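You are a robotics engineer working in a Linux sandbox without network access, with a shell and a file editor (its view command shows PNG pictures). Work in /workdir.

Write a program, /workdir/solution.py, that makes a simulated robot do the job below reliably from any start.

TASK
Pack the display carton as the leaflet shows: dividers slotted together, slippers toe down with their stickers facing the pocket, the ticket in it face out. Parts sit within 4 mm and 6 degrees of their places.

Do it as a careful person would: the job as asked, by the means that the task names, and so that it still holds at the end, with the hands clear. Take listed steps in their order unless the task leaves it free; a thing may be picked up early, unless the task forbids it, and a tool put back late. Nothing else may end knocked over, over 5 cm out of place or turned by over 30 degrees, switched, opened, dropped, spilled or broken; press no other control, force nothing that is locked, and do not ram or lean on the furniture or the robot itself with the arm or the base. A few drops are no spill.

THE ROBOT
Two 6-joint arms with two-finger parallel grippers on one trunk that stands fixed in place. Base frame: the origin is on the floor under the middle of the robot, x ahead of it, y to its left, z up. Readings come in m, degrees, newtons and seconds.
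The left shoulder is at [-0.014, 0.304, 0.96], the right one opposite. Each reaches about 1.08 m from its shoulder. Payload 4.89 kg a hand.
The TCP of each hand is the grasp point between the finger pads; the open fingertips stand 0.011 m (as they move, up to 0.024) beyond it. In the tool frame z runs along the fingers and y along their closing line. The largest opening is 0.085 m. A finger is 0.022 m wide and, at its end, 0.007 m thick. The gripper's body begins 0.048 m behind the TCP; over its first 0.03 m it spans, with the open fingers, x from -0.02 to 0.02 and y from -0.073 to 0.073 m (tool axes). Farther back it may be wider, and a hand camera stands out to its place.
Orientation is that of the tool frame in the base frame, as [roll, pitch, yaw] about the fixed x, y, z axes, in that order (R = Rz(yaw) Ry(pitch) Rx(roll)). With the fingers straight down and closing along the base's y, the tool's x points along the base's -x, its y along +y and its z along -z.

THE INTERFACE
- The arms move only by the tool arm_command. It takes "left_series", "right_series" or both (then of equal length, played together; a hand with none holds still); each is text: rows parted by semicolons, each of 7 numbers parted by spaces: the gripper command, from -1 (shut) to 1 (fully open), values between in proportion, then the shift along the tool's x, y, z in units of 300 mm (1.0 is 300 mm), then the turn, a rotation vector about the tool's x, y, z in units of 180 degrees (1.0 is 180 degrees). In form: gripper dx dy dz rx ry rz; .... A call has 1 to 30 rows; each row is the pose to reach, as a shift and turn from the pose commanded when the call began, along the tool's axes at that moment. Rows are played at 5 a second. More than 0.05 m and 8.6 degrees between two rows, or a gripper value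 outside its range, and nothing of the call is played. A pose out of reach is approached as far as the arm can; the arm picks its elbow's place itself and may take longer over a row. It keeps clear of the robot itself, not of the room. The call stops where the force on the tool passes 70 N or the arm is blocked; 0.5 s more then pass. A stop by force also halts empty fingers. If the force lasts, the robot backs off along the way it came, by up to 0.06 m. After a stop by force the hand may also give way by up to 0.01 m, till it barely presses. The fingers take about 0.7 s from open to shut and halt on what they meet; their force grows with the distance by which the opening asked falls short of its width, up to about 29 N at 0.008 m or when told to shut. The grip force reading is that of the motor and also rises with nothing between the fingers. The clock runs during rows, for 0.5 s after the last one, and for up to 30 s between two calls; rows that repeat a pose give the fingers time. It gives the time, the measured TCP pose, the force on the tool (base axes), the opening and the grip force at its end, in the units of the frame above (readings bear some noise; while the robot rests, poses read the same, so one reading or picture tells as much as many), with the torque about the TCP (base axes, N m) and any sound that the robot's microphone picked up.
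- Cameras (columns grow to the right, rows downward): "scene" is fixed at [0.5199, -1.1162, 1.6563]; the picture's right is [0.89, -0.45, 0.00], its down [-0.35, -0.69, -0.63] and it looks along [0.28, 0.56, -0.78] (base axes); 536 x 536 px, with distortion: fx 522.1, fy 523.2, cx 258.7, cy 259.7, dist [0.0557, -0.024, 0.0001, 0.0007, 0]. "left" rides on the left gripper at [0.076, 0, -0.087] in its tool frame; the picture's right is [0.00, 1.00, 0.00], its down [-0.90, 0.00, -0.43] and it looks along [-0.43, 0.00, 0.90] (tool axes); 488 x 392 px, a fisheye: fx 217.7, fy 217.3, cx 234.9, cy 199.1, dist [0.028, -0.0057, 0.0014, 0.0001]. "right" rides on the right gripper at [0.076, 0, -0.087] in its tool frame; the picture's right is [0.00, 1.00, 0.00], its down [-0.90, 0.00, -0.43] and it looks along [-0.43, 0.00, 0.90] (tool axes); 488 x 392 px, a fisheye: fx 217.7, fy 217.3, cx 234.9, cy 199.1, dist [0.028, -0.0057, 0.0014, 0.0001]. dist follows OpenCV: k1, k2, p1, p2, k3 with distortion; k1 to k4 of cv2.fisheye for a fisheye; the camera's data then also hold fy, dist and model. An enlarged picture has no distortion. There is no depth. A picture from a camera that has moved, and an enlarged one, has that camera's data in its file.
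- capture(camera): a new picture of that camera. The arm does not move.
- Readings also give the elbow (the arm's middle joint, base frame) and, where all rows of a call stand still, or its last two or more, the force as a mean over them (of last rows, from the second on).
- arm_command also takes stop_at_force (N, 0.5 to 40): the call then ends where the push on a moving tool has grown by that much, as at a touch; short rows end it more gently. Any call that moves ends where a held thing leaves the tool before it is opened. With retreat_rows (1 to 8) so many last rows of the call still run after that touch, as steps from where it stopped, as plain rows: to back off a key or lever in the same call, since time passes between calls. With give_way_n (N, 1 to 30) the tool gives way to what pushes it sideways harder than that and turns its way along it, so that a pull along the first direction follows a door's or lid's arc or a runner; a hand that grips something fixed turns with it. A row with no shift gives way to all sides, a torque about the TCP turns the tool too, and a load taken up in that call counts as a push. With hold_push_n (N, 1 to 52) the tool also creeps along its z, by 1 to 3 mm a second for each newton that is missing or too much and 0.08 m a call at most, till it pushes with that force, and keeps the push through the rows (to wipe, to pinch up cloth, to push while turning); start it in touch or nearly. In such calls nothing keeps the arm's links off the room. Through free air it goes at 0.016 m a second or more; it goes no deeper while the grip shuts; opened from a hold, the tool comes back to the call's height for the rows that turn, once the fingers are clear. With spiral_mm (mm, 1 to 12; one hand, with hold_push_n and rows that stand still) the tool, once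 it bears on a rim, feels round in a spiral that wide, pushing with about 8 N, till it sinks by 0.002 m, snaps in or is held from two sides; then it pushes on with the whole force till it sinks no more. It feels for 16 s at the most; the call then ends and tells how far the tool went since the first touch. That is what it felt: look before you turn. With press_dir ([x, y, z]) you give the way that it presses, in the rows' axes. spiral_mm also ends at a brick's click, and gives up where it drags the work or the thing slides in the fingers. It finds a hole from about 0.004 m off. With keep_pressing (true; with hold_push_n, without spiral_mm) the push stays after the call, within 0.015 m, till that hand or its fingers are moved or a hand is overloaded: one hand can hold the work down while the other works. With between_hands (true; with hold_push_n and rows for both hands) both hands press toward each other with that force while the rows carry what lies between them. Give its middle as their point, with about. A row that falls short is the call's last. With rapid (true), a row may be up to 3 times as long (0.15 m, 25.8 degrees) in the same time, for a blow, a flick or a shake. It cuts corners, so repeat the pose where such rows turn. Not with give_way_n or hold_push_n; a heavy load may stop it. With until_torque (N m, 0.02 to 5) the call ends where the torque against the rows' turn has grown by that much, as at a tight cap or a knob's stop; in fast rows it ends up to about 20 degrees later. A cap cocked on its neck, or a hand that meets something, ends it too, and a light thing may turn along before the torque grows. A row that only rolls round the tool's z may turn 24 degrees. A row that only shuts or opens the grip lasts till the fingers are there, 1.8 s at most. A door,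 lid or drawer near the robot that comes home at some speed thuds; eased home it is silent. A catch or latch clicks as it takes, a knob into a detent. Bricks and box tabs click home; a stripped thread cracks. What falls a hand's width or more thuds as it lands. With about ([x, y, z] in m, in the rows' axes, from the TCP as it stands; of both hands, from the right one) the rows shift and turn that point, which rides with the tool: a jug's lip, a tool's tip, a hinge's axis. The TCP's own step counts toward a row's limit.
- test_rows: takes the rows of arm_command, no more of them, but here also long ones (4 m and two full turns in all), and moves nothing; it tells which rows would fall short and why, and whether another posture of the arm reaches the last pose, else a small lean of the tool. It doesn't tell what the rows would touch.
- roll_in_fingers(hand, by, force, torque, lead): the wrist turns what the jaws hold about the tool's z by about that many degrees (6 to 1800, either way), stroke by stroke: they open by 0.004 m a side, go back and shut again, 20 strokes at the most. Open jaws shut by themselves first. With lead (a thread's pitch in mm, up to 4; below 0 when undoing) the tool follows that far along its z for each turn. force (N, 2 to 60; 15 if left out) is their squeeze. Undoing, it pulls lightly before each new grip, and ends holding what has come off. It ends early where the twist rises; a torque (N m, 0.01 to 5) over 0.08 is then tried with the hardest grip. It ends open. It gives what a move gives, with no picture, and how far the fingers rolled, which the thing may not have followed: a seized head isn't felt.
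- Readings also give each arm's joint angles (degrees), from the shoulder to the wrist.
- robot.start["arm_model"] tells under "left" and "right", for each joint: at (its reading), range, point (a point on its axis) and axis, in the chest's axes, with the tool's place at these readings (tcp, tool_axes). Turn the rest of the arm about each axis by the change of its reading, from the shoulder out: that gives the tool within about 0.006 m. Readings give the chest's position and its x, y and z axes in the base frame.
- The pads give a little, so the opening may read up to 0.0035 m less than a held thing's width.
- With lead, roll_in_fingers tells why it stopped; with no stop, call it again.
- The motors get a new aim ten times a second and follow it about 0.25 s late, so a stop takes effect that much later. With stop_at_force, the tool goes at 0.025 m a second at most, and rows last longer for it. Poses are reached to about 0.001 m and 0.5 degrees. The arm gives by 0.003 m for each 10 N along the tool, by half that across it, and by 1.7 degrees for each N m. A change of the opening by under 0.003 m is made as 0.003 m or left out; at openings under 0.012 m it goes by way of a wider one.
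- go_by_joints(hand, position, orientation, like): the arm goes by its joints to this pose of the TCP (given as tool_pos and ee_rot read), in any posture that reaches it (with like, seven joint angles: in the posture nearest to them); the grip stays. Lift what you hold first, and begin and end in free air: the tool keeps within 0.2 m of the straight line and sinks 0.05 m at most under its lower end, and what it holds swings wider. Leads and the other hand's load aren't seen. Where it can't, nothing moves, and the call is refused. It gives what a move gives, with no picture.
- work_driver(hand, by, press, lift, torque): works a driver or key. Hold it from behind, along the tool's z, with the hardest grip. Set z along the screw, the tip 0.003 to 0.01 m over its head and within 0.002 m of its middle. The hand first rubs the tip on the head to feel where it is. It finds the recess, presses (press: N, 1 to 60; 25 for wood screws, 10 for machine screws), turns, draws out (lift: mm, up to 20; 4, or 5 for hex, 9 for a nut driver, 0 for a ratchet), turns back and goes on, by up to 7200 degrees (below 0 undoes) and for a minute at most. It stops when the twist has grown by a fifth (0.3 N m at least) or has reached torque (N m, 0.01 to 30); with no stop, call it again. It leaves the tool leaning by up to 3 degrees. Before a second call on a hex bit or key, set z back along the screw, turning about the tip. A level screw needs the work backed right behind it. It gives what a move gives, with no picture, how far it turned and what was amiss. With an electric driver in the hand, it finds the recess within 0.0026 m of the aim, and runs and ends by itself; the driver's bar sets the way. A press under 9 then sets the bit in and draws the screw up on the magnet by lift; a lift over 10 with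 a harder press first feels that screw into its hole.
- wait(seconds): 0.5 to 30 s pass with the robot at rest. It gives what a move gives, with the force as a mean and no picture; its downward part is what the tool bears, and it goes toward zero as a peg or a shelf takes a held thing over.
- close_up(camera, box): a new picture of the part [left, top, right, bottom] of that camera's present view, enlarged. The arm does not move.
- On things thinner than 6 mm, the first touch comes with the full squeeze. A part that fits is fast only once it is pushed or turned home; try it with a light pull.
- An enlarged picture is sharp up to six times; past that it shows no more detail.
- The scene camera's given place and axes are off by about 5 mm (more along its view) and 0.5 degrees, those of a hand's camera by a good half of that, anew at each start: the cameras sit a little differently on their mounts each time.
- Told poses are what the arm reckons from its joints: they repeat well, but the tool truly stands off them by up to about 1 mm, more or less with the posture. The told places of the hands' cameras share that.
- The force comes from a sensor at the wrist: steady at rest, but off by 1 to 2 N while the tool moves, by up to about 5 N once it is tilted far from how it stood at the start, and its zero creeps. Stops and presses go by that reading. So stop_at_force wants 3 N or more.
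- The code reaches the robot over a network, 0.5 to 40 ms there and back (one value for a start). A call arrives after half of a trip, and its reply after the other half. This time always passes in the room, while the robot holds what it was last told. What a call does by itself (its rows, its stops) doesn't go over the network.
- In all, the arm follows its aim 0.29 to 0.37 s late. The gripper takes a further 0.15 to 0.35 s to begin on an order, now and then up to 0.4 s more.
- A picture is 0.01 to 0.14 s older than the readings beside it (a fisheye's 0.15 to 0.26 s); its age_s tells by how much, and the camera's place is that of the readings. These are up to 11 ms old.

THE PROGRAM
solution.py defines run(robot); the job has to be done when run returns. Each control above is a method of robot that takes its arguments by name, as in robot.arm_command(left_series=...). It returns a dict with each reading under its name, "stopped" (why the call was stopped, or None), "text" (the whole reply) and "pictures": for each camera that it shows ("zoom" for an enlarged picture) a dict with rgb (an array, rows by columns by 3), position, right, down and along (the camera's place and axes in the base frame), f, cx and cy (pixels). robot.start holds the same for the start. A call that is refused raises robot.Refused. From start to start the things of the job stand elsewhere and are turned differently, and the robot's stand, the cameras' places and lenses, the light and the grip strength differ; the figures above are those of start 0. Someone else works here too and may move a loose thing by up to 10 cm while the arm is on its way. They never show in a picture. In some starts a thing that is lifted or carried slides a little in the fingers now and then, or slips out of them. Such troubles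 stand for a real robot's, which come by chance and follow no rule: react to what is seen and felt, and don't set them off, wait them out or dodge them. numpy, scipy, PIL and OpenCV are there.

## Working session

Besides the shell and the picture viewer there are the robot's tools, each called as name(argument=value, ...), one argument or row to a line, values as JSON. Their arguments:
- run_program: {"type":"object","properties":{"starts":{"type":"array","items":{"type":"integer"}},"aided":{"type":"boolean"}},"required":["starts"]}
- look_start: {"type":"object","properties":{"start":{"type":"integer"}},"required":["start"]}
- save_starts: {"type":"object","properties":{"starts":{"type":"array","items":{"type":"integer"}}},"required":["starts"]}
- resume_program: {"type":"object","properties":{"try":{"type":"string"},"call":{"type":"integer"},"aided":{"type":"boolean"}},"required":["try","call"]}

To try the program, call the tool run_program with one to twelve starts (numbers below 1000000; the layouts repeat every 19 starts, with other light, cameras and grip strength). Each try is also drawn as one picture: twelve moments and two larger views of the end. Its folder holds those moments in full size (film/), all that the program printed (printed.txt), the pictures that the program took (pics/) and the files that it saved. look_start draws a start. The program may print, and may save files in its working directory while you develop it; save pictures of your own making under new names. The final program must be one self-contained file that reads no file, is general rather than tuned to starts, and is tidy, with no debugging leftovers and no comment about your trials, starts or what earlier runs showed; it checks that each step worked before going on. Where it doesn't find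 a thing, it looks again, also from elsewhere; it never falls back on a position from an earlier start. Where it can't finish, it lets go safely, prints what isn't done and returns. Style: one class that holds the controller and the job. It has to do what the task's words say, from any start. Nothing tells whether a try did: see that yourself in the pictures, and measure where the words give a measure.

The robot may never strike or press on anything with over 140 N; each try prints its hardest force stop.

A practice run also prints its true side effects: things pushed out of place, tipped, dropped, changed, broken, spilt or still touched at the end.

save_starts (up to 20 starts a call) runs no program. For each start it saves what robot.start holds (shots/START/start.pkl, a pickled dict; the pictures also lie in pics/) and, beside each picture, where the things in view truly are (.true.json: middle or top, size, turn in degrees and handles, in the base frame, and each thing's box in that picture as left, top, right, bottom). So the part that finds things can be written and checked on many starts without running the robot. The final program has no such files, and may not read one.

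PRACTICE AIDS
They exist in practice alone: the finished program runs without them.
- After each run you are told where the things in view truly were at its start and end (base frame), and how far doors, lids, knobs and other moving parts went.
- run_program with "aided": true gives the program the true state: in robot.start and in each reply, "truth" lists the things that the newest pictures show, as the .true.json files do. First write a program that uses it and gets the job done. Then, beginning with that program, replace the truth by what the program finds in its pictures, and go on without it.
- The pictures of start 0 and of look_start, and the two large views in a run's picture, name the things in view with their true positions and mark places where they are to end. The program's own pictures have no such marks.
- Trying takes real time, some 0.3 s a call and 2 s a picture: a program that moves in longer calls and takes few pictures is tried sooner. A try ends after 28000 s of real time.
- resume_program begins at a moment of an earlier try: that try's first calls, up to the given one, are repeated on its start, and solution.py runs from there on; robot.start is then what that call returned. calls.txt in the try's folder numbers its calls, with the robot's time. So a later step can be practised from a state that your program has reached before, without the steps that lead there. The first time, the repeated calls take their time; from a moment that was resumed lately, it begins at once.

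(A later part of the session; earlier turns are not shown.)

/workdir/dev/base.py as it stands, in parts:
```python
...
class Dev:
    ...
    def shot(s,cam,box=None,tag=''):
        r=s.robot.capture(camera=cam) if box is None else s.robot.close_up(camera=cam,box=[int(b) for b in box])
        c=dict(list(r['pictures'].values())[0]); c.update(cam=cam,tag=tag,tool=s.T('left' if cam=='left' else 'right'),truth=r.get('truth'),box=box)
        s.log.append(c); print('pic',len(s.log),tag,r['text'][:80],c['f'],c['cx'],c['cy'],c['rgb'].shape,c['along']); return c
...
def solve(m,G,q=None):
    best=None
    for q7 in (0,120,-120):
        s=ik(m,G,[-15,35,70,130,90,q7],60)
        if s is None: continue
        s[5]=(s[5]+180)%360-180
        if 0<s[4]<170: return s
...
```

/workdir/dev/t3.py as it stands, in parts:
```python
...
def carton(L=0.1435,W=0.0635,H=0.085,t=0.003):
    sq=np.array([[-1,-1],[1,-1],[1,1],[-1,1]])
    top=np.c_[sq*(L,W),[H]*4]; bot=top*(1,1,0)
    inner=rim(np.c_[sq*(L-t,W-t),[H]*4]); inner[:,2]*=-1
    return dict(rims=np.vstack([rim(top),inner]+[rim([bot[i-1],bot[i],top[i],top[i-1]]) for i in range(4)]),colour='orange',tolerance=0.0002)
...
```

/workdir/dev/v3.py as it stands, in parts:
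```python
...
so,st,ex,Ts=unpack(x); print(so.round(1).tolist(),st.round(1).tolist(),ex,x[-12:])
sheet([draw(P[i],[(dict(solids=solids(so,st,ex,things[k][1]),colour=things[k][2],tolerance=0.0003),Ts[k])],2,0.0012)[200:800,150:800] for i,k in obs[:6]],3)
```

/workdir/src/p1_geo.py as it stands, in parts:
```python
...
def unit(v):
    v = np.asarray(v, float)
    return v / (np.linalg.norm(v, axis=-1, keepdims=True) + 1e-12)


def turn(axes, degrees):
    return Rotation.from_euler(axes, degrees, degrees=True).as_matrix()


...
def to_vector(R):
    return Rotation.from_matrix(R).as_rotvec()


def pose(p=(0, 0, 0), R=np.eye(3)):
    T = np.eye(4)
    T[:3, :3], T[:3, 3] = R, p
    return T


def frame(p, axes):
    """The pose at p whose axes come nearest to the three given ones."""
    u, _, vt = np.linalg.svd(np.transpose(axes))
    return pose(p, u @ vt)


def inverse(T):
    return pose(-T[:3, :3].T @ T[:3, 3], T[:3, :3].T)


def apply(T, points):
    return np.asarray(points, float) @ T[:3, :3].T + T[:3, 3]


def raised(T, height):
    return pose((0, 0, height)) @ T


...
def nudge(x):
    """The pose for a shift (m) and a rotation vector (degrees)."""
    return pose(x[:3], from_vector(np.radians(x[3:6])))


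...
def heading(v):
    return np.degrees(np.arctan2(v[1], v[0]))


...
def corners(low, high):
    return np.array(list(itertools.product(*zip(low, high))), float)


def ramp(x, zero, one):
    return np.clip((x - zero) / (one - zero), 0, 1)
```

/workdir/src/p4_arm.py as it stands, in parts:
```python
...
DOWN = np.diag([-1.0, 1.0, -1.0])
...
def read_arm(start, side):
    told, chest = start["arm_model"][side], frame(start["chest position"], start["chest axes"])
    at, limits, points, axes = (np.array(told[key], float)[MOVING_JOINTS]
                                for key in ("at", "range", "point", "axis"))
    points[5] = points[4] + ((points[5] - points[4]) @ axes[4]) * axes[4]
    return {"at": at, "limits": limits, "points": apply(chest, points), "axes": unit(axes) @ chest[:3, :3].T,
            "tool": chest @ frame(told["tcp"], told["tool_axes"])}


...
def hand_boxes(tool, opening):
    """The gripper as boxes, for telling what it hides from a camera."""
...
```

```bash
cd /workdir && cat > src/p2_things.py <<'E'

# ---------------------------------------------------------------- the things
# Carton, rack, leaflet: origin on the bench, x to the right and y to the back of someone facing them.
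# Cards: origin in the middle, x along, z up, print toward -y.
# Slippers: origin in the middle, y to the toe, z from the sole to the strap.

BENCH = 0.74
CARTON = np.array([0.1435, 0.0635, 0.085])
CARTON_FLOOR, CELL_PITCH = 0.004, 0.069
POCKET = np.array([(-0.0555, -0.0715, 0.017), (0.0555, -0.0635, 0.044)])
RACK = np.array([0.150, 0.063, 0.008])
RACK_SLOTS, RACK_SEAT, RACK_RAILS = (0.045, 0.0, -0.045), 0.077, 0.03
LEAFLET_HALF_WIDTH, LEAFLET_LENGTH, LEAFLET_LEAN = 0.21, 0.297, 28
CARDS = {"long": np.array([0.1395, 0.0015, 0.038]), "short": np.array([0.0595, 0.0015, 0.038]),
         "ticket": np.array([0.05, 0.0015, 0.041])}
SLIPPER = np.array([0.031, 0.0755, 0.026])
HEEL_WIDTH = 0.047
STICKER, STICKER_RADIUS = np.array([0, -0.0508, -0.0115]), 0.0128
SLIPPER_COLOURS = ("yellow", "pink", "blue", "green")
# Sections of a left slipper in mm: y, left and right edge, and for the strap its height.
SOLE = [(-73.9, -2.7, 2.1), (-71.9, -8.8, 8.8), (-67.8, -15.1, 15.2), (-59.8, -20.8, 20.7), (-50.2, -22.2, 22.5),
        (-19.9, -23.6, 21.9), (0, -26.3, 24.6), (20, -27.9, 30.5), (35, -28.9, 31.7), (43, -27.6, 30.9),
        (52, -22.1, 29.6), (61, -13.9, 26.5), (68.1, -4.4, 22.6), (72.3, 3.6, 16.3), (73.5, 7.9, 11.7)]
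STRAP = [(-0.7, -27.5, 27.5, 51.9), (36.7, -30.7, 31.9, 42.8), (48.8, -25.1, 31.4, 39.1)]
TOE_DOWN = np.array([(-1.0, 0, 0), (0, 0, -1), (0, -1, 0)])

# The parts in the leaflet's order, each with its place in the carton.
PLACES = {("long", "divider"): pose((0, 0, CARTON_FLOOR + CARDS["long"][2]))}
PLACES.update({("short", f"divider {k + 2}"): pose((k * CELL_PITCH, 0, CARTON_FLOOR + CARDS["short"][2]), turn("z", 90))
               for k in (-1, 0, 1)})
PLACES.update({(foot, SLIPPER_COLOURS[k]): pose(((k - 1.5) * CELL_PITCH, row, CARTON_FLOOR + SLIPPER[1]), TOE_DOWN)
               for foot, row, order in (("left", 0.029, (3, 2, 1, 0)), ("right", -0.029, (0, 1, 2, 3)))
               for k in order})
PLACES["ticket", "card"] = pose((0, -0.0667, 0.02 + CARDS["ticket"][2]))


def rim(polygon, spacing=0.005):
    """Samples round a flat face (anticlockwise): point, direction, outward direction, face normal."""
    polygon = np.asarray(polygon, float)
    sides = np.roll(polygon, -1, 0) - polygon
    facing, rows = unit(np.cross(polygon, sides).sum(0)), []
    for start, side in zip(polygon, sides):
        count = max(2, round(np.linalg.norm(side) / spacing))
        rows += [(start + side * (k + 0.5) / count, unit(side), np.cross(unit(side), facing), facing)
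                 for k in range(count)]
    return np.array(rows)


def level_rectangle(x, y, z):
    return [(-x, -y, z), (x, -y, z), (x, y, z), (-x, y, z)]


def sticker_ring(share=1.0):
    angles = np.linspace(0, 2 * np.pi, 16, endpoint=False)
    return STICKER + share * STICKER_RADIUS * np.c_[np.cos(angles), np.sin(angles), 0 * angles]


# A model is a list of parts: the outline of convex "solids" or the "rims" of faces, with the "colour"
# on the inner side of these edges (None for any) and how true to shape they are (m).

def carton_model(pocket=True):
    inner = rim(level_rectangle(*(CARTON - (0.003, 0.003, 0))), 0.008)
    inner[:, 2] *= -1
    solids = [corners(CARTON * (-1, -1, 0), CARTON)] + [corners(*POCKET)] * pocket
    return [{"solids": solids, "colour": "card", "tolerance": 0.0002},
            {"rims": inner, "colour": "vivid", "tolerance": 0.0002}]


def rack_model():
    return [{"solids": [corners(RACK * (-1, -1, 0), RACK)], "colour": "card", "tolerance": 0.0005}]


def leaflet_model():
    sheet = corners((-LEAFLET_HALF_WIDTH, 0, 0), (LEAFLET_HALF_WIDTH, 0.002, LEAFLET_LENGTH))
    return [{"solids": [sheet @ turn("x", LEAFLET_LEAN)], "colour": "white", "tolerance": 0.002}]


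def card_model(kind, colour=None):
    half = CARDS[kind]
    cuts = [(0, 0, 0)] if kind == "ticket" else [(0.003, 0, 0), (0, 0, 0.005)]
    return [{"solids": [np.vstack([corners(cut - half, half - cut) for cut in cuts])],
             "colour": colour, "tolerance": 0.0003}]


def card_top_model(kind):
    face = level_rectangle(*(CARDS[kind] - (0 if kind == "ticket" else 0.002, 0, 0)))
    return [{"rims": rim(face, 0.006), "colour": "light", "tolerance": 0.0003}]


def slipper_model(foot, colour, squash=1.0):
    sole = [[(x, y, z) for x in (left, right) for z in (4, 16.3)] for y, left, right in SOLE]
    arc = np.linspace(0, np.pi, 13)
    strap = [np.c_[(left + right + (right - left) * np.cos(arc)) / 2, y + 0 * arc, 15 + (top - 15) * np.sin(arc)]
             for y, left, right, top in STRAP]
    stretch = np.array([squash if foot == "left" else -squash, 1, 1]) / 1000
    solids = [np.vstack(piece) * stretch - (0, 0, SLIPPER[2]) for piece in (sole[:6], sole[5:7], sole[6:], strap)]
    return [{"solids": solids, "colour": colour, "tolerance": 0.0004},
            {"rims": rim(sticker_ring(1.015) * (squash, 1, 1)), "colour": None, "tolerance": 0.0003}]


def body_boxes(part, T):
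    """A part at its pose as boxes (pose, low, high)."""
    if part[0] in CARDS:
        return [(T, -CARDS[part[0]], CARDS[part[0]])]
    return [(T, np.array(low), np.array(high)) for low, high in (
        ((-0.023, -0.074, -0.026), (0.023, 0.074, -0.008)), ((-0.031, 0, -0.026), (0.031, 0.055, 0.008)),
        ((-0.02, 0, 0), (0.02, 0.048, 0.026)))]


def body_balls(part):
    """A part as balls (x, y, z, radius) in its own frame."""
    if part[0] in CARDS:
        x, _, z = CARDS[part[0]] - 0.003
        return np.array([(a, 0, b, 0.003) for a in np.linspace(-x, x, 9) for b in (-z, 0, z)])
    sole = [(x, y, -0.017, 0.009) for y, half in ((-0.066, 0), (-0.05, 0.014), (-0.02, 0.014), (0.04, 0.022),
                                                  (0.066, 0.01)) for x in (-half, half)]
    return np.array([*sole, (0, 0.012, 0, 0.026), (0, 0.036, -0.004, 0.022)])

E
cat > src/p3_vision.py <<'E'

# ---------------------------------------------------------------- pictures

HAND_CAMERA = frame((0.076, 0, -0.0865), [(0, 1, 0), (-0.9026, 0, -0.4305), (-0.4305, 0, 0.9026)])
BENCH_COLOUR = np.array([0.38, 0.45, 0.51])
# Hue, half the span of hue, least saturation.
COLOURS = {"card": (29, 14, 0.28), "orange": (26, 10, 0.68), "yellow": (57, 13, 0.2), "pink": (348, 19, 0.16),
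           "blue": (206, 14, 0.33), "green": (106, 30, 0.2), "bench": (207, 35, 0.11)}


def told_pose(shot):
    return frame(shot["position"], [shot["right"], shot["down"], shot["along"]])


def box_around(lens, seen):
    """The box of a camera's whole view whose enlargement is the square round points (camera frame)."""
    flat = np.clip(seen[:, :2] / np.maximum(seen[:, 2:], 0.02), -1.25, 1.25)
    middle, half = (flat.min(0) + flat.max(0)) / 2, max(np.ptp(flat, axis=0).max() / 2, 0.085)
    square = corners(middle - half, middle + half)
    if lens.get("model") == "fisheye":
        radius = np.linalg.norm(square, axis=1, keepdims=True) + 1e-9
        square *= np.arctan(radius) * (1 + lens["dist"][0] * np.arctan(radius) ** 2) / radius
    pixels = np.clip(square * lens["f"] + (lens["cx"], lens["cy"]), 0, lens["rgb"].shape[1::-1])
    return [int(v) for v in np.sort(pixels, axis=0)[1:3].ravel()]


def viewpoint(target, axes, distance):
    """The tool pose with these axes from which the hand camera sees a target clear of the fingers."""
    return pose(target, axes) @ pose(-apply(HAND_CAMERA, distance * unit((0, -0.28, 1))))


def white_balance(rgb):
    """The gains that give the bench, which fills much of this picture, its proper colour."""
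    cool = rgb[..., 2] / (rgb[..., 0] + 0.05)
    gains = BENCH_COLOUR / np.median(rgb[cool >= np.percentile(cool, 75)], axis=0)
    return (gains / gains.mean()).astype(np.float32)


def project(picture, points):
    seen = apply(inverse(picture["pose"]), points)
    return seen[..., :2] / np.maximum(seen[..., 2:], 1e-3) * picture["f"] + picture["centre"]


def sample(image, pixels):
    grid = np.clip(np.asarray(pixels, np.float32), -9, 9999)
    if grid.ndim == 2:
        return sample(image, grid[None])[0]
    return cv2.remap(image, grid, None, cv2.INTER_LINEAR, borderMode=cv2.BORDER_REPLICATE)


def colour_map(picture, colour):
    """For each pixel, how well (0 to 1) it fits a named colour; "light" and "vivid" are open scales."""
    if colour not in picture["maps"]:
        smooth = cv2.GaussianBlur(picture["rgb"], (0, 0), 0.7)
        hue, saturation, value = cv2.split(cv2.cvtColor(smooth, cv2.COLOR_RGB2HSV))
        if colour == "light":
            result = 2.5 * np.log(smooth.mean(2) + 0.03)
        elif colour == "vivid":
            result = 1.5 * np.log(np.maximum(smooth[..., 0] - smooth[..., 1], 0) + 0.05)
        elif colour == "white":
            result = ramp(saturation, 0.26, 0.18) * ramp(value / np.percentile(value, 98), 0.72, 0.85)
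        else:
            middle, span, least = COLOURS[colour]
            result = (ramp(np.abs((hue - middle + 180) % 360 - 180), span + 3, span - 3)
                      * ramp(saturation, least - 0.05, least + 0.05) * ramp(value, 0.1, 0.18))
        picture["maps"][colour] = result.astype(np.float32)
    return picture["maps"][colour]


def in_view(picture, pixels):
    return np.all((pixels > 3) & (pixels < np.array(picture["rgb"].shape[1::-1]) - 4), axis=-1)


def shown(picture, points, screens=()):
    """Which points are in the picture, and not behind a hand or one of the boxes."""
    clear = in_view(picture, project(picture, points))
    for T, low, high in [*picture["hands"], *screens]:
        eye = (picture["pose"][:3, 3] - T[:3, 3]) @ T[:3, :3]
        way = (points - T[:3, 3]) @ T[:3, :3] - eye + 1e-12
        a, b = (low - eye) / way, (high - eye) / way
        enter, leave = np.minimum(a, b).max(-1), np.maximum(a, b).min(-1)
        clear &= (enter > leave) | (enter < 0) | (enter > 0.99)
    return clear


def colour_share(picture, colour, points):
    """How well the points that the picture shows fit a colour, on average."""
    seen = shown(picture, points)
    return np.sum(seen * sample(colour_map(picture, colour), project(picture, points))) / max(seen.sum(), 1)


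def depth_inside(hull, pixels):
    """How far the pixels lie inside a convex polygon; below 0 is outside."""
    along = unit(np.roll(hull, -1, 0) - hull)
    outward = np.c_[along[:, 1], -along[:, 0]]
    return np.min(np.sum(outward * hull, 1) - pixels @ outward.T, axis=1)


def silhouette(solids, T, picture, count):
    """Points (thing's frame) and outward picture normals on the outline of convex solids."""
    flats = [project(picture, apply(T, solid)) for solid in solids]
    orders = [cv2.convexHull(flat.astype(np.float32), returnPoints=False).ravel() for flat in flats]
    hulls = [flat[order] for flat, order in zip(flats, orders)]
    rings = [solid[order] for solid, order in zip(solids, orders)]
    marks = [np.r_[0, np.cumsum(np.linalg.norm(np.roll(ring, -1, 0) - ring, axis=1))] for ring in rings]
    spacing = max(ends[-1] for ends in marks) / count
    points, normals = [], []
    for ring, hull, ends in zip(rings, hulls, marks):
        where = np.interp(np.arange(spacing / 2, ends[-1], spacing), ends, np.arange(len(ends)))
        side, share = where.astype(int), (where % 1)[:, None]
        spots = ring[side] + share * (np.roll(ring, -1, 0) - ring)[side]
        outward = unit((np.roll(hull, -1, 0) - hull)[side, ::-1] * (1, -1))
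        beside = project(picture, apply(T, spots)) + outward
        free = np.all([depth_inside(other, beside) < 0 for other in hulls], axis=0)
        points.append(spots[free])
        normals.append(outward[free])
    return np.vstack(points), np.vstack(normals)


def face_edges(rims, T, picture):
    """Points (thing's frame) and outward picture normals on the rims of the faces in view."""
    points, along, outward, facing = rims.transpose(1, 0, 2)
    pixels = project(picture, apply(T, points))
    normals = unit(project(picture, apply(T, points + 1e-4 * along)) - pixels)[:, ::-1] * (1, -1)
    normals *= np.sign(np.sum(normals * (project(picture, apply(T, points + 1e-4 * outward)) - pixels), 1))[:, None]
    faced = np.sum(unit(apply(inverse(T), picture["pose"][:3, 3]) - points) * facing, 1) > 0.15
    return points[faced], normals[faced]


def edge_candidates(part, T, picture, reach, screens):
    """Looks across each visible edge of a model's part, up to reach (m), for edges in the picture.

    Gives the edge's points and normals, and a table with a row for each point: the size of a pixel,
    the noise (pixels), the places of five edges along the normal, and their strengths."""
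    if "rims" in part:
        points, normals = face_edges(part["rims"], T, picture)
    else:
        points, normals = silhouette(part["solids"], T, picture, 130 / len(part["solids"]) ** 0.5)
    visible = shown(picture, apply(T, points), screens)
    points, normals = points[visible], normals[visible]
    if not len(points):
        return points, normals, np.zeros((0, 12))
    pixels = project(picture, apply(T, points))
    grain = apply(inverse(picture["pose"]) @ T, points)[:, 2] / picture["f"]
    limit = np.clip(reach / grain, 3, 70)[:, None]
    steps = np.arange(-int(limit.max()) - 4, int(limit.max()) + 5)
    lines = pixels[:, None] + steps[None, :, None] * normals[:, None]
    colours = sum(sample(picture["rgb"], lines + normals[:, None, ::-1] * (k, -k)) for k in (-1.2, 0, 1.2)) / 3
    slope = np.linalg.norm(ndimage.gaussian_filter1d(colours, 0.8, axis=1, order=1), axis=2)
    strength = np.sqrt(ramp(slope, 0.012, 0.1)) * (slope >= ndimage.maximum_filter1d(slope, 3, axis=1))
    strength *= in_view(picture, lines) & (np.abs(steps) <= limit)
    if part["colour"]:
        member = sample(colour_map(picture, part["colour"]), lines)
        strength *= ramp(ndimage.correlate1d(member, [0.3, 0.4, 0.3, 0, -0.3, -0.4, -0.3], axis=1), 0.08, 0.4)
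    rows, best = np.arange(len(points))[:, None], np.argsort(-strength[:, 1:-1], axis=1)[:, :5] + 1
    before, at, after = (slope[rows, best + k] for k in (-1, 0, 1))
    offsets = steps[best] + np.clip((after - before) / (2 * np.abs(2 * at - before - after) + 1e-9), -0.5, 0.5)
    return points, normals, np.c_[grain, np.hypot(0.5, part["tolerance"] / grain),
                                  offsets + np.sum(pixels * normals, 1)[:, None], strength[rows, best]]


def vote(slopes, offsets, strengths, widths):
    """A random search for the change x that brings most edges (x @ slopes) onto edges found."""
    chance, best = np.random.default_rng(0), np.zeros((1, len(slopes)))
    for scatter, width in zip((1.0, 0.5, 0.25, 0.12, 0.06), widths):
        tries = np.vstack([best, chance.choice(best, 400) + scatter * chance.normal(size=(400, len(slopes)))])
        moves = (tries @ slopes / width).astype(np.float32)
        hits = np.max([strength / (1 + (moves - offset) ** 2) for offset, strength
                       in zip(np.float32(offsets.T / width), np.float32(strengths.T))], axis=0)
        best = tries[np.argsort(0.4 * np.sum(tries ** 2, 1) - hits.sum(1))[:15]]
    return best[0]


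def fit(model, T, pictures, spread, reach=0.005, screens=(), camera_spread=(0,) * 6):
    """Refines a pose, and a common correction of the cameras, on the edges in the pictures.

    spread tells how far (m, degrees; the thing's own axes) the pose may be off. Gives the pose,
    the share of the visible edges that were found where they belong, and the correction."""
    scales = np.diag(np.r_[spread, camera_spread])
    scales = scales[scales.any(1)]
    views = list(itertools.product(pictures, model))

    def unpack(x):
        return T @ nudge(x @ scales[:, :6]), nudge(x @ scales[:, 6:])

    def places(x, edges):
        thing, camera = unpack(x)
        return np.concatenate([np.sum(normals * project({**p, "pose": p["pose"] @ camera}, apply(thing, points)), 1)
                               for (p, _), (points, normals, _) in zip(views, edges)])

    x = np.zeros(len(scales))
    for stage, radius in enumerate((reach, min(reach, 0.004), 0.002)):
        thing, camera = unpack(x)
        edges = [edge_candidates(part, thing, {**p, "pose": p["pose"] @ camera}, radius + part["tolerance"], screens)
                 for p, part in views]
        table = np.vstack([found for _, _, found in edges])
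        if len(table) < 8:
            return T, 0.0, np.eye(4)
        (grain, noise), strengths, at = table[:, :2].T, table[:, 7:], places(x, edges)
        offsets = table[:, 2:7] - at[:, None]
        slopes = np.array([places(x + 1e-3 * step, edges) - at for step in np.eye(len(x))]) / 1e-3
        change = np.zeros(len(x))
        if stage == 0:
            change = vote(slopes, offsets, strengths, np.geomspace(np.maximum(0.2 * reach / grain, noise), noise, 5))
        for softness in (3, 2, 2, 2):
            misses = (offsets - (change @ slopes)[:, None]) / noise[:, None]
            weights = ramp(strengths, 0.1, 0.5) / (1 + (misses / softness) ** 2) ** 2
            miss, pull = misses[np.arange(len(misses)), weights.argmax(1)], 0.3 * weights.max(1) * slopes / noise
            change += np.linalg.solve(pull @ (slopes / noise).T + np.eye(len(x)), pull @ miss - x - change)
        x += change
    agreed = np.any((strengths > 0.2) & (np.abs(misses) < 2.2), axis=1)
    thing, camera = unpack(x)
    return thing, agreed.sum() / max(len(agreed), 25), camera


def search(part, rests, pictures, low, high, yaws=range(0, 360, 12), step=0.005):
    """Poses, likeliest first, in which a thing's colour fills its outline and ends there.

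    It may lie in any of the resting poses, turned about the vertical, between low and high (x, y)."""
    middle = apply(rests[0], np.vstack(part["solids"]).mean(0))
    spots = np.dstack(np.meshgrid(np.arange(low[0], high[0], step), np.arange(low[1], high[1], step), middle[2]))
    pixels = [project(picture, spots) for picture in pictures]
    coloured = [in_view(p, at) * sample(cv2.blur(colour_map(p, part["colour"]), (9, 9)), at)
                for p, at in zip(pictures, pixels)]
    spots = spots[np.max(coloured, axis=0) > 0.6]
    tiles, found = (spots[:, :2] // 0.12) @ (100, 1), []
    for tile, rest, yaw in itertools.product(np.unique(tiles), rests, yaws):
        group, turned = spots[tiles == tile], pose(R=turn("z", yaw)) @ rest
        T = pose((group.mean(0) - apply(turned, np.vstack(part["solids"]).mean(0))) * (1, 1, 0)) @ turned
        shifts, contrast, count = group - group.mean(0), 0, 0
        for picture in pictures:
            if in_view(picture, project(picture, group)).any():
                points, normals = silhouette(part["solids"], T, picture, 50 / len(part["solids"]) ** 0.5)
                at = project(picture, apply(T, points) + shifts[:, None])
                across = normals * 1.2 * step * picture["f"] / apply(inverse(picture["pose"]), group[0])[2]
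                inner, outer = (sample(colour_map(picture, part["colour"]), at + k * across) for k in (-1, 1))
                contrast += np.sum((inner - outer) * in_view(picture, at), 1)
                count += in_view(picture, at).sum(1)
        scores = contrast / (count + 10)
        found.append((scores.max(), pose(shifts[scores.argmax()]) @ T))
    return [T for score, T in sorted(found, key=lambda item: -item[0]) if score > 0.25]

E
cat >> src/p4_arm.py <<'E'

def pointing(spin, lean=0.0, toward=0.0):
    """The tool's axes, fingers down, turned about the vertical and leaning toward a heading."""
    return turn("zyz", (spin - toward, -lean, toward)) @ DOWN

E
cat > dev/tools.py <<'E'
import pickle,json,glob,sys,os,time
np.set_printoptions(precision=2,suppress=True,linewidth=170)
def mk(c,corr=np.eye(4),gain=1):
    return dict(rgb=c['rgb'].astype(np.float32)/255*np.float32(gain),f=c['f'],centre=np.array([c['cx'],c['cy']]),pose=told_pose(c)@corr,hands=hand_boxes(c['tool'],c.get('opening',0.085)) if 'tool' in c else [],maps={},tag=c.get('tag'),truth=c.get('truth'),tool=c.get('tool'),camera=c.get('cam'))
def draw(pic,items,scale=1,screens=()):
    im=cv2.resize((np.clip(pic['rgb'],0,1)*255).astype(np.uint8),None,fx=scale,fy=scale,interpolation=cv2.INTER_CUBIC if scale>1 else cv2.INTER_AREA)
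    for model,T in items:
      for part in model:
        pts,n,tab=edge_candidates(part,T,pic,0.002+part['tolerance'],screens)
        if not len(pts): continue
        px=project(pic,apply(T,pts))
        ok=np.any((tab[:,7:]>0.2)&(np.abs(tab[:,2:7]-(px*n).sum(1)[:,None])<2.2*tab[:,1:2]),1)
        for p,o in zip(px,ok): cv2.circle(im,tuple(np.round(((np.clip(p,-50,2000)+0.5)*scale-0.5)*16).astype(int).tolist()),14,(0,255,0) if o else (255,0,255),-1,cv2.LINE_AA,4)
    return im
def sheet(ims,cols,out='/workdir/dev/a.png',labels=None):
    h=max(i.shape[0] for i in ims);w=max(i.shape[1] for i in ims)
    W=np.zeros((h*((len(ims)+cols-1)//cols),w*min(cols,len(ims)),3),np.uint8)
    for k,i in enumerate(ims):
        if i.dtype!=np.uint8: i=(np.clip(i,0,1)*255).astype(np.uint8)
        if i.ndim==2: i=np.dstack([i]*3)
        W[h*(k//cols):h*(k//cols)+i.shape[0],w*(k%cols):w*(k%cols)+i.shape[1]]=i
        if labels: cv2.putText(W,str(labels[k]),(w*(k%cols)+4,h*(k//cols)+14),0,0.45,(255,255,0),1,cv2.LINE_AA)
    cv2.imwrite(out,W[...,::-1])
def brief(T): return '%s %.1f'%((T[:3,3]*1000).round(1),heading(T[:3,0]))
E
cat > dev/lib.py <<'E'
for f in ('p0_head','p1_geo','p2_things','p3_vision','p4_arm'): exec(compile(open('/workdir/src/%s.py'%f).read(),f+'.py','exec'))
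exec(open('/workdir/dev/tools.py').read())
E
cat > dev/t5.py <<'E'
exec(open('lib.py').read())
L=pickle.load(open('../runs/012_start5/log.pkl','rb'))
gs=white_balance(mk(L[0])['rgb']); gh=white_balance(mk(L[2])['rgb']); print(gs,gh)
P=[mk(c,gain=gs if c['cam']=='scene' else gh) for c in L]
S=P[2:5]; lo,hi=(0.55,-1.0),(1.2,0.15); ON=pose((0,0,BENCH)); flat=(.008,.008,0,0,0,5)
items=[]
def go(name,m,rests,pics,n,**kw):
    t=time.time(); c=search(m[0],rests,pics,lo,hi,**kw); t1=time.time()
    r=[fit(m,T,pics,flat,0.014) for T in c[:n]]
    print(name,len(c),'%.1f %.1f'%(t1-t,time.time()-t1),[(brief(T),'%.2f'%q) for T,q,_ in r])
    items.append((m,max(r,key=lambda a:a[1])[0])); return items[-1][1]
C=go('carton',carton_model(False),[ON],S,4,yaws=range(0,180,8))
R=go('rack',rack_model(),[ON],S,4,yaws=range(-178,0,8))
go('leaflet',leaflet_model(),[ON],[P[0]],3,yaws=range(-110,-69,4),step=0.01)
for col in SLIPPER_COLOURS: go(col,slipper_model('left',col),[raised(ON,0.026)],S,4)
sheet([draw(p,items) for p in [P[0]]+S],4)
C,q,cam=fit(carton_model(False),C,P[5:8],(.01,.01,0,0,0,3),0.006,camera_spread=[.003]*3+[.3]*3); print(brief(C),q,cam[:3,3]*1000,np.degrees(to_vector(cam[:3,:3])))
_,q,cs=fit(carton_model(False),C,P[1:2],(0,)*6,0.03,camera_spread=[.005,.005,.008]+[.5]*3); print(q,cs[:3,3]*1000,np.degrees(to_vector(cs[:3,:3])))
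E
cd dev && python3 t5.py
```

```text
[1.   1.   0.99] [1.02 1.   0.98]
carton 22 1.6 0.2 [('[ 895.3 -440.7  740. ] 88.3', '0.76'), ('[ 894.1 -482.   740. ] 88.3', '0.42'), ('[ 895.3 -440.7  740. ] 88.3', '0.76'), ('[ 895.3 -440.7  740. ] 88.3', '0.76')]
rack 10 1.8 0.1 [('[ 694.8 -467.2  740. ] -89.7', '0.81'), ('[ 695.  -484.7  740. ] -89.7', '0.55'), ('[ 943.5 -422.4  740. ] -91.8', '0.41'), ('[ 695.6 -604.3  740. ] -89.8', '0.39')]
leaflet 42 0.1 0.0 [('[1025.7 -474.   740. ] -87.6', '0.73'), ('[1025.5 -474.   740. ] -87.7', '0.73'), ('[1025.6 -474.   740. ] -87.7', '0.74')]
yellow 76 1.1 0.1 [('[ 987.1 -102.3  766. ] 94.6', '0.97'), ('[ 713.5 -701.8  766. ] 109.5', '0.41'), ('[ 713.7 -701.6  766. ] -79.7', '0.61'), ('[ 703.5 -703.6  766. ] -78.3', '0.44')]
pink 68 1.1 0.1 [('[ 890.5 -222.4  766. ] -86.8', '0.64'), ('[ 681.1 -848.6  766. ] -69.6', '1.00'), ('[ 681.1 -848.6  766. ] -69.6', '1.00'), ('[ 683.5 -857.   766. ] 109.3', '0.45')]
blue 74 0.8 0.1 [('[ 895.6 -674.2  766. ] -93.6', '0.88'), ('[ 695.  -252.2  766. ] -98.5', '0.63'), ('[ 893.6 -682.2  766. ] 86.6', '0.40'), ('[ 695.6 -250.9  766. ] 92.7', '0.37')]
green 56 0.9 0.1 [('[ 989.9 -804.2  766. ] 82.1', '0.76'), ('[ 677.5 -108.2  766. ] 28.4', '0.96'), ('[ 990.6 -797.2  766. ] -95.1', '0.33'), ('[ 677.5 -108.2  766. ] 28.5', '0.96')]
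[ 893.9 -442.8  740. ] 88.3 0.8413391557496361 [-2.37 -0.74 -2.88] [-0.13  0.03 -0.  ]
0.782608695652174 [ 1.5   3.86 -2.97] [0.07 0.43 0.07]
```

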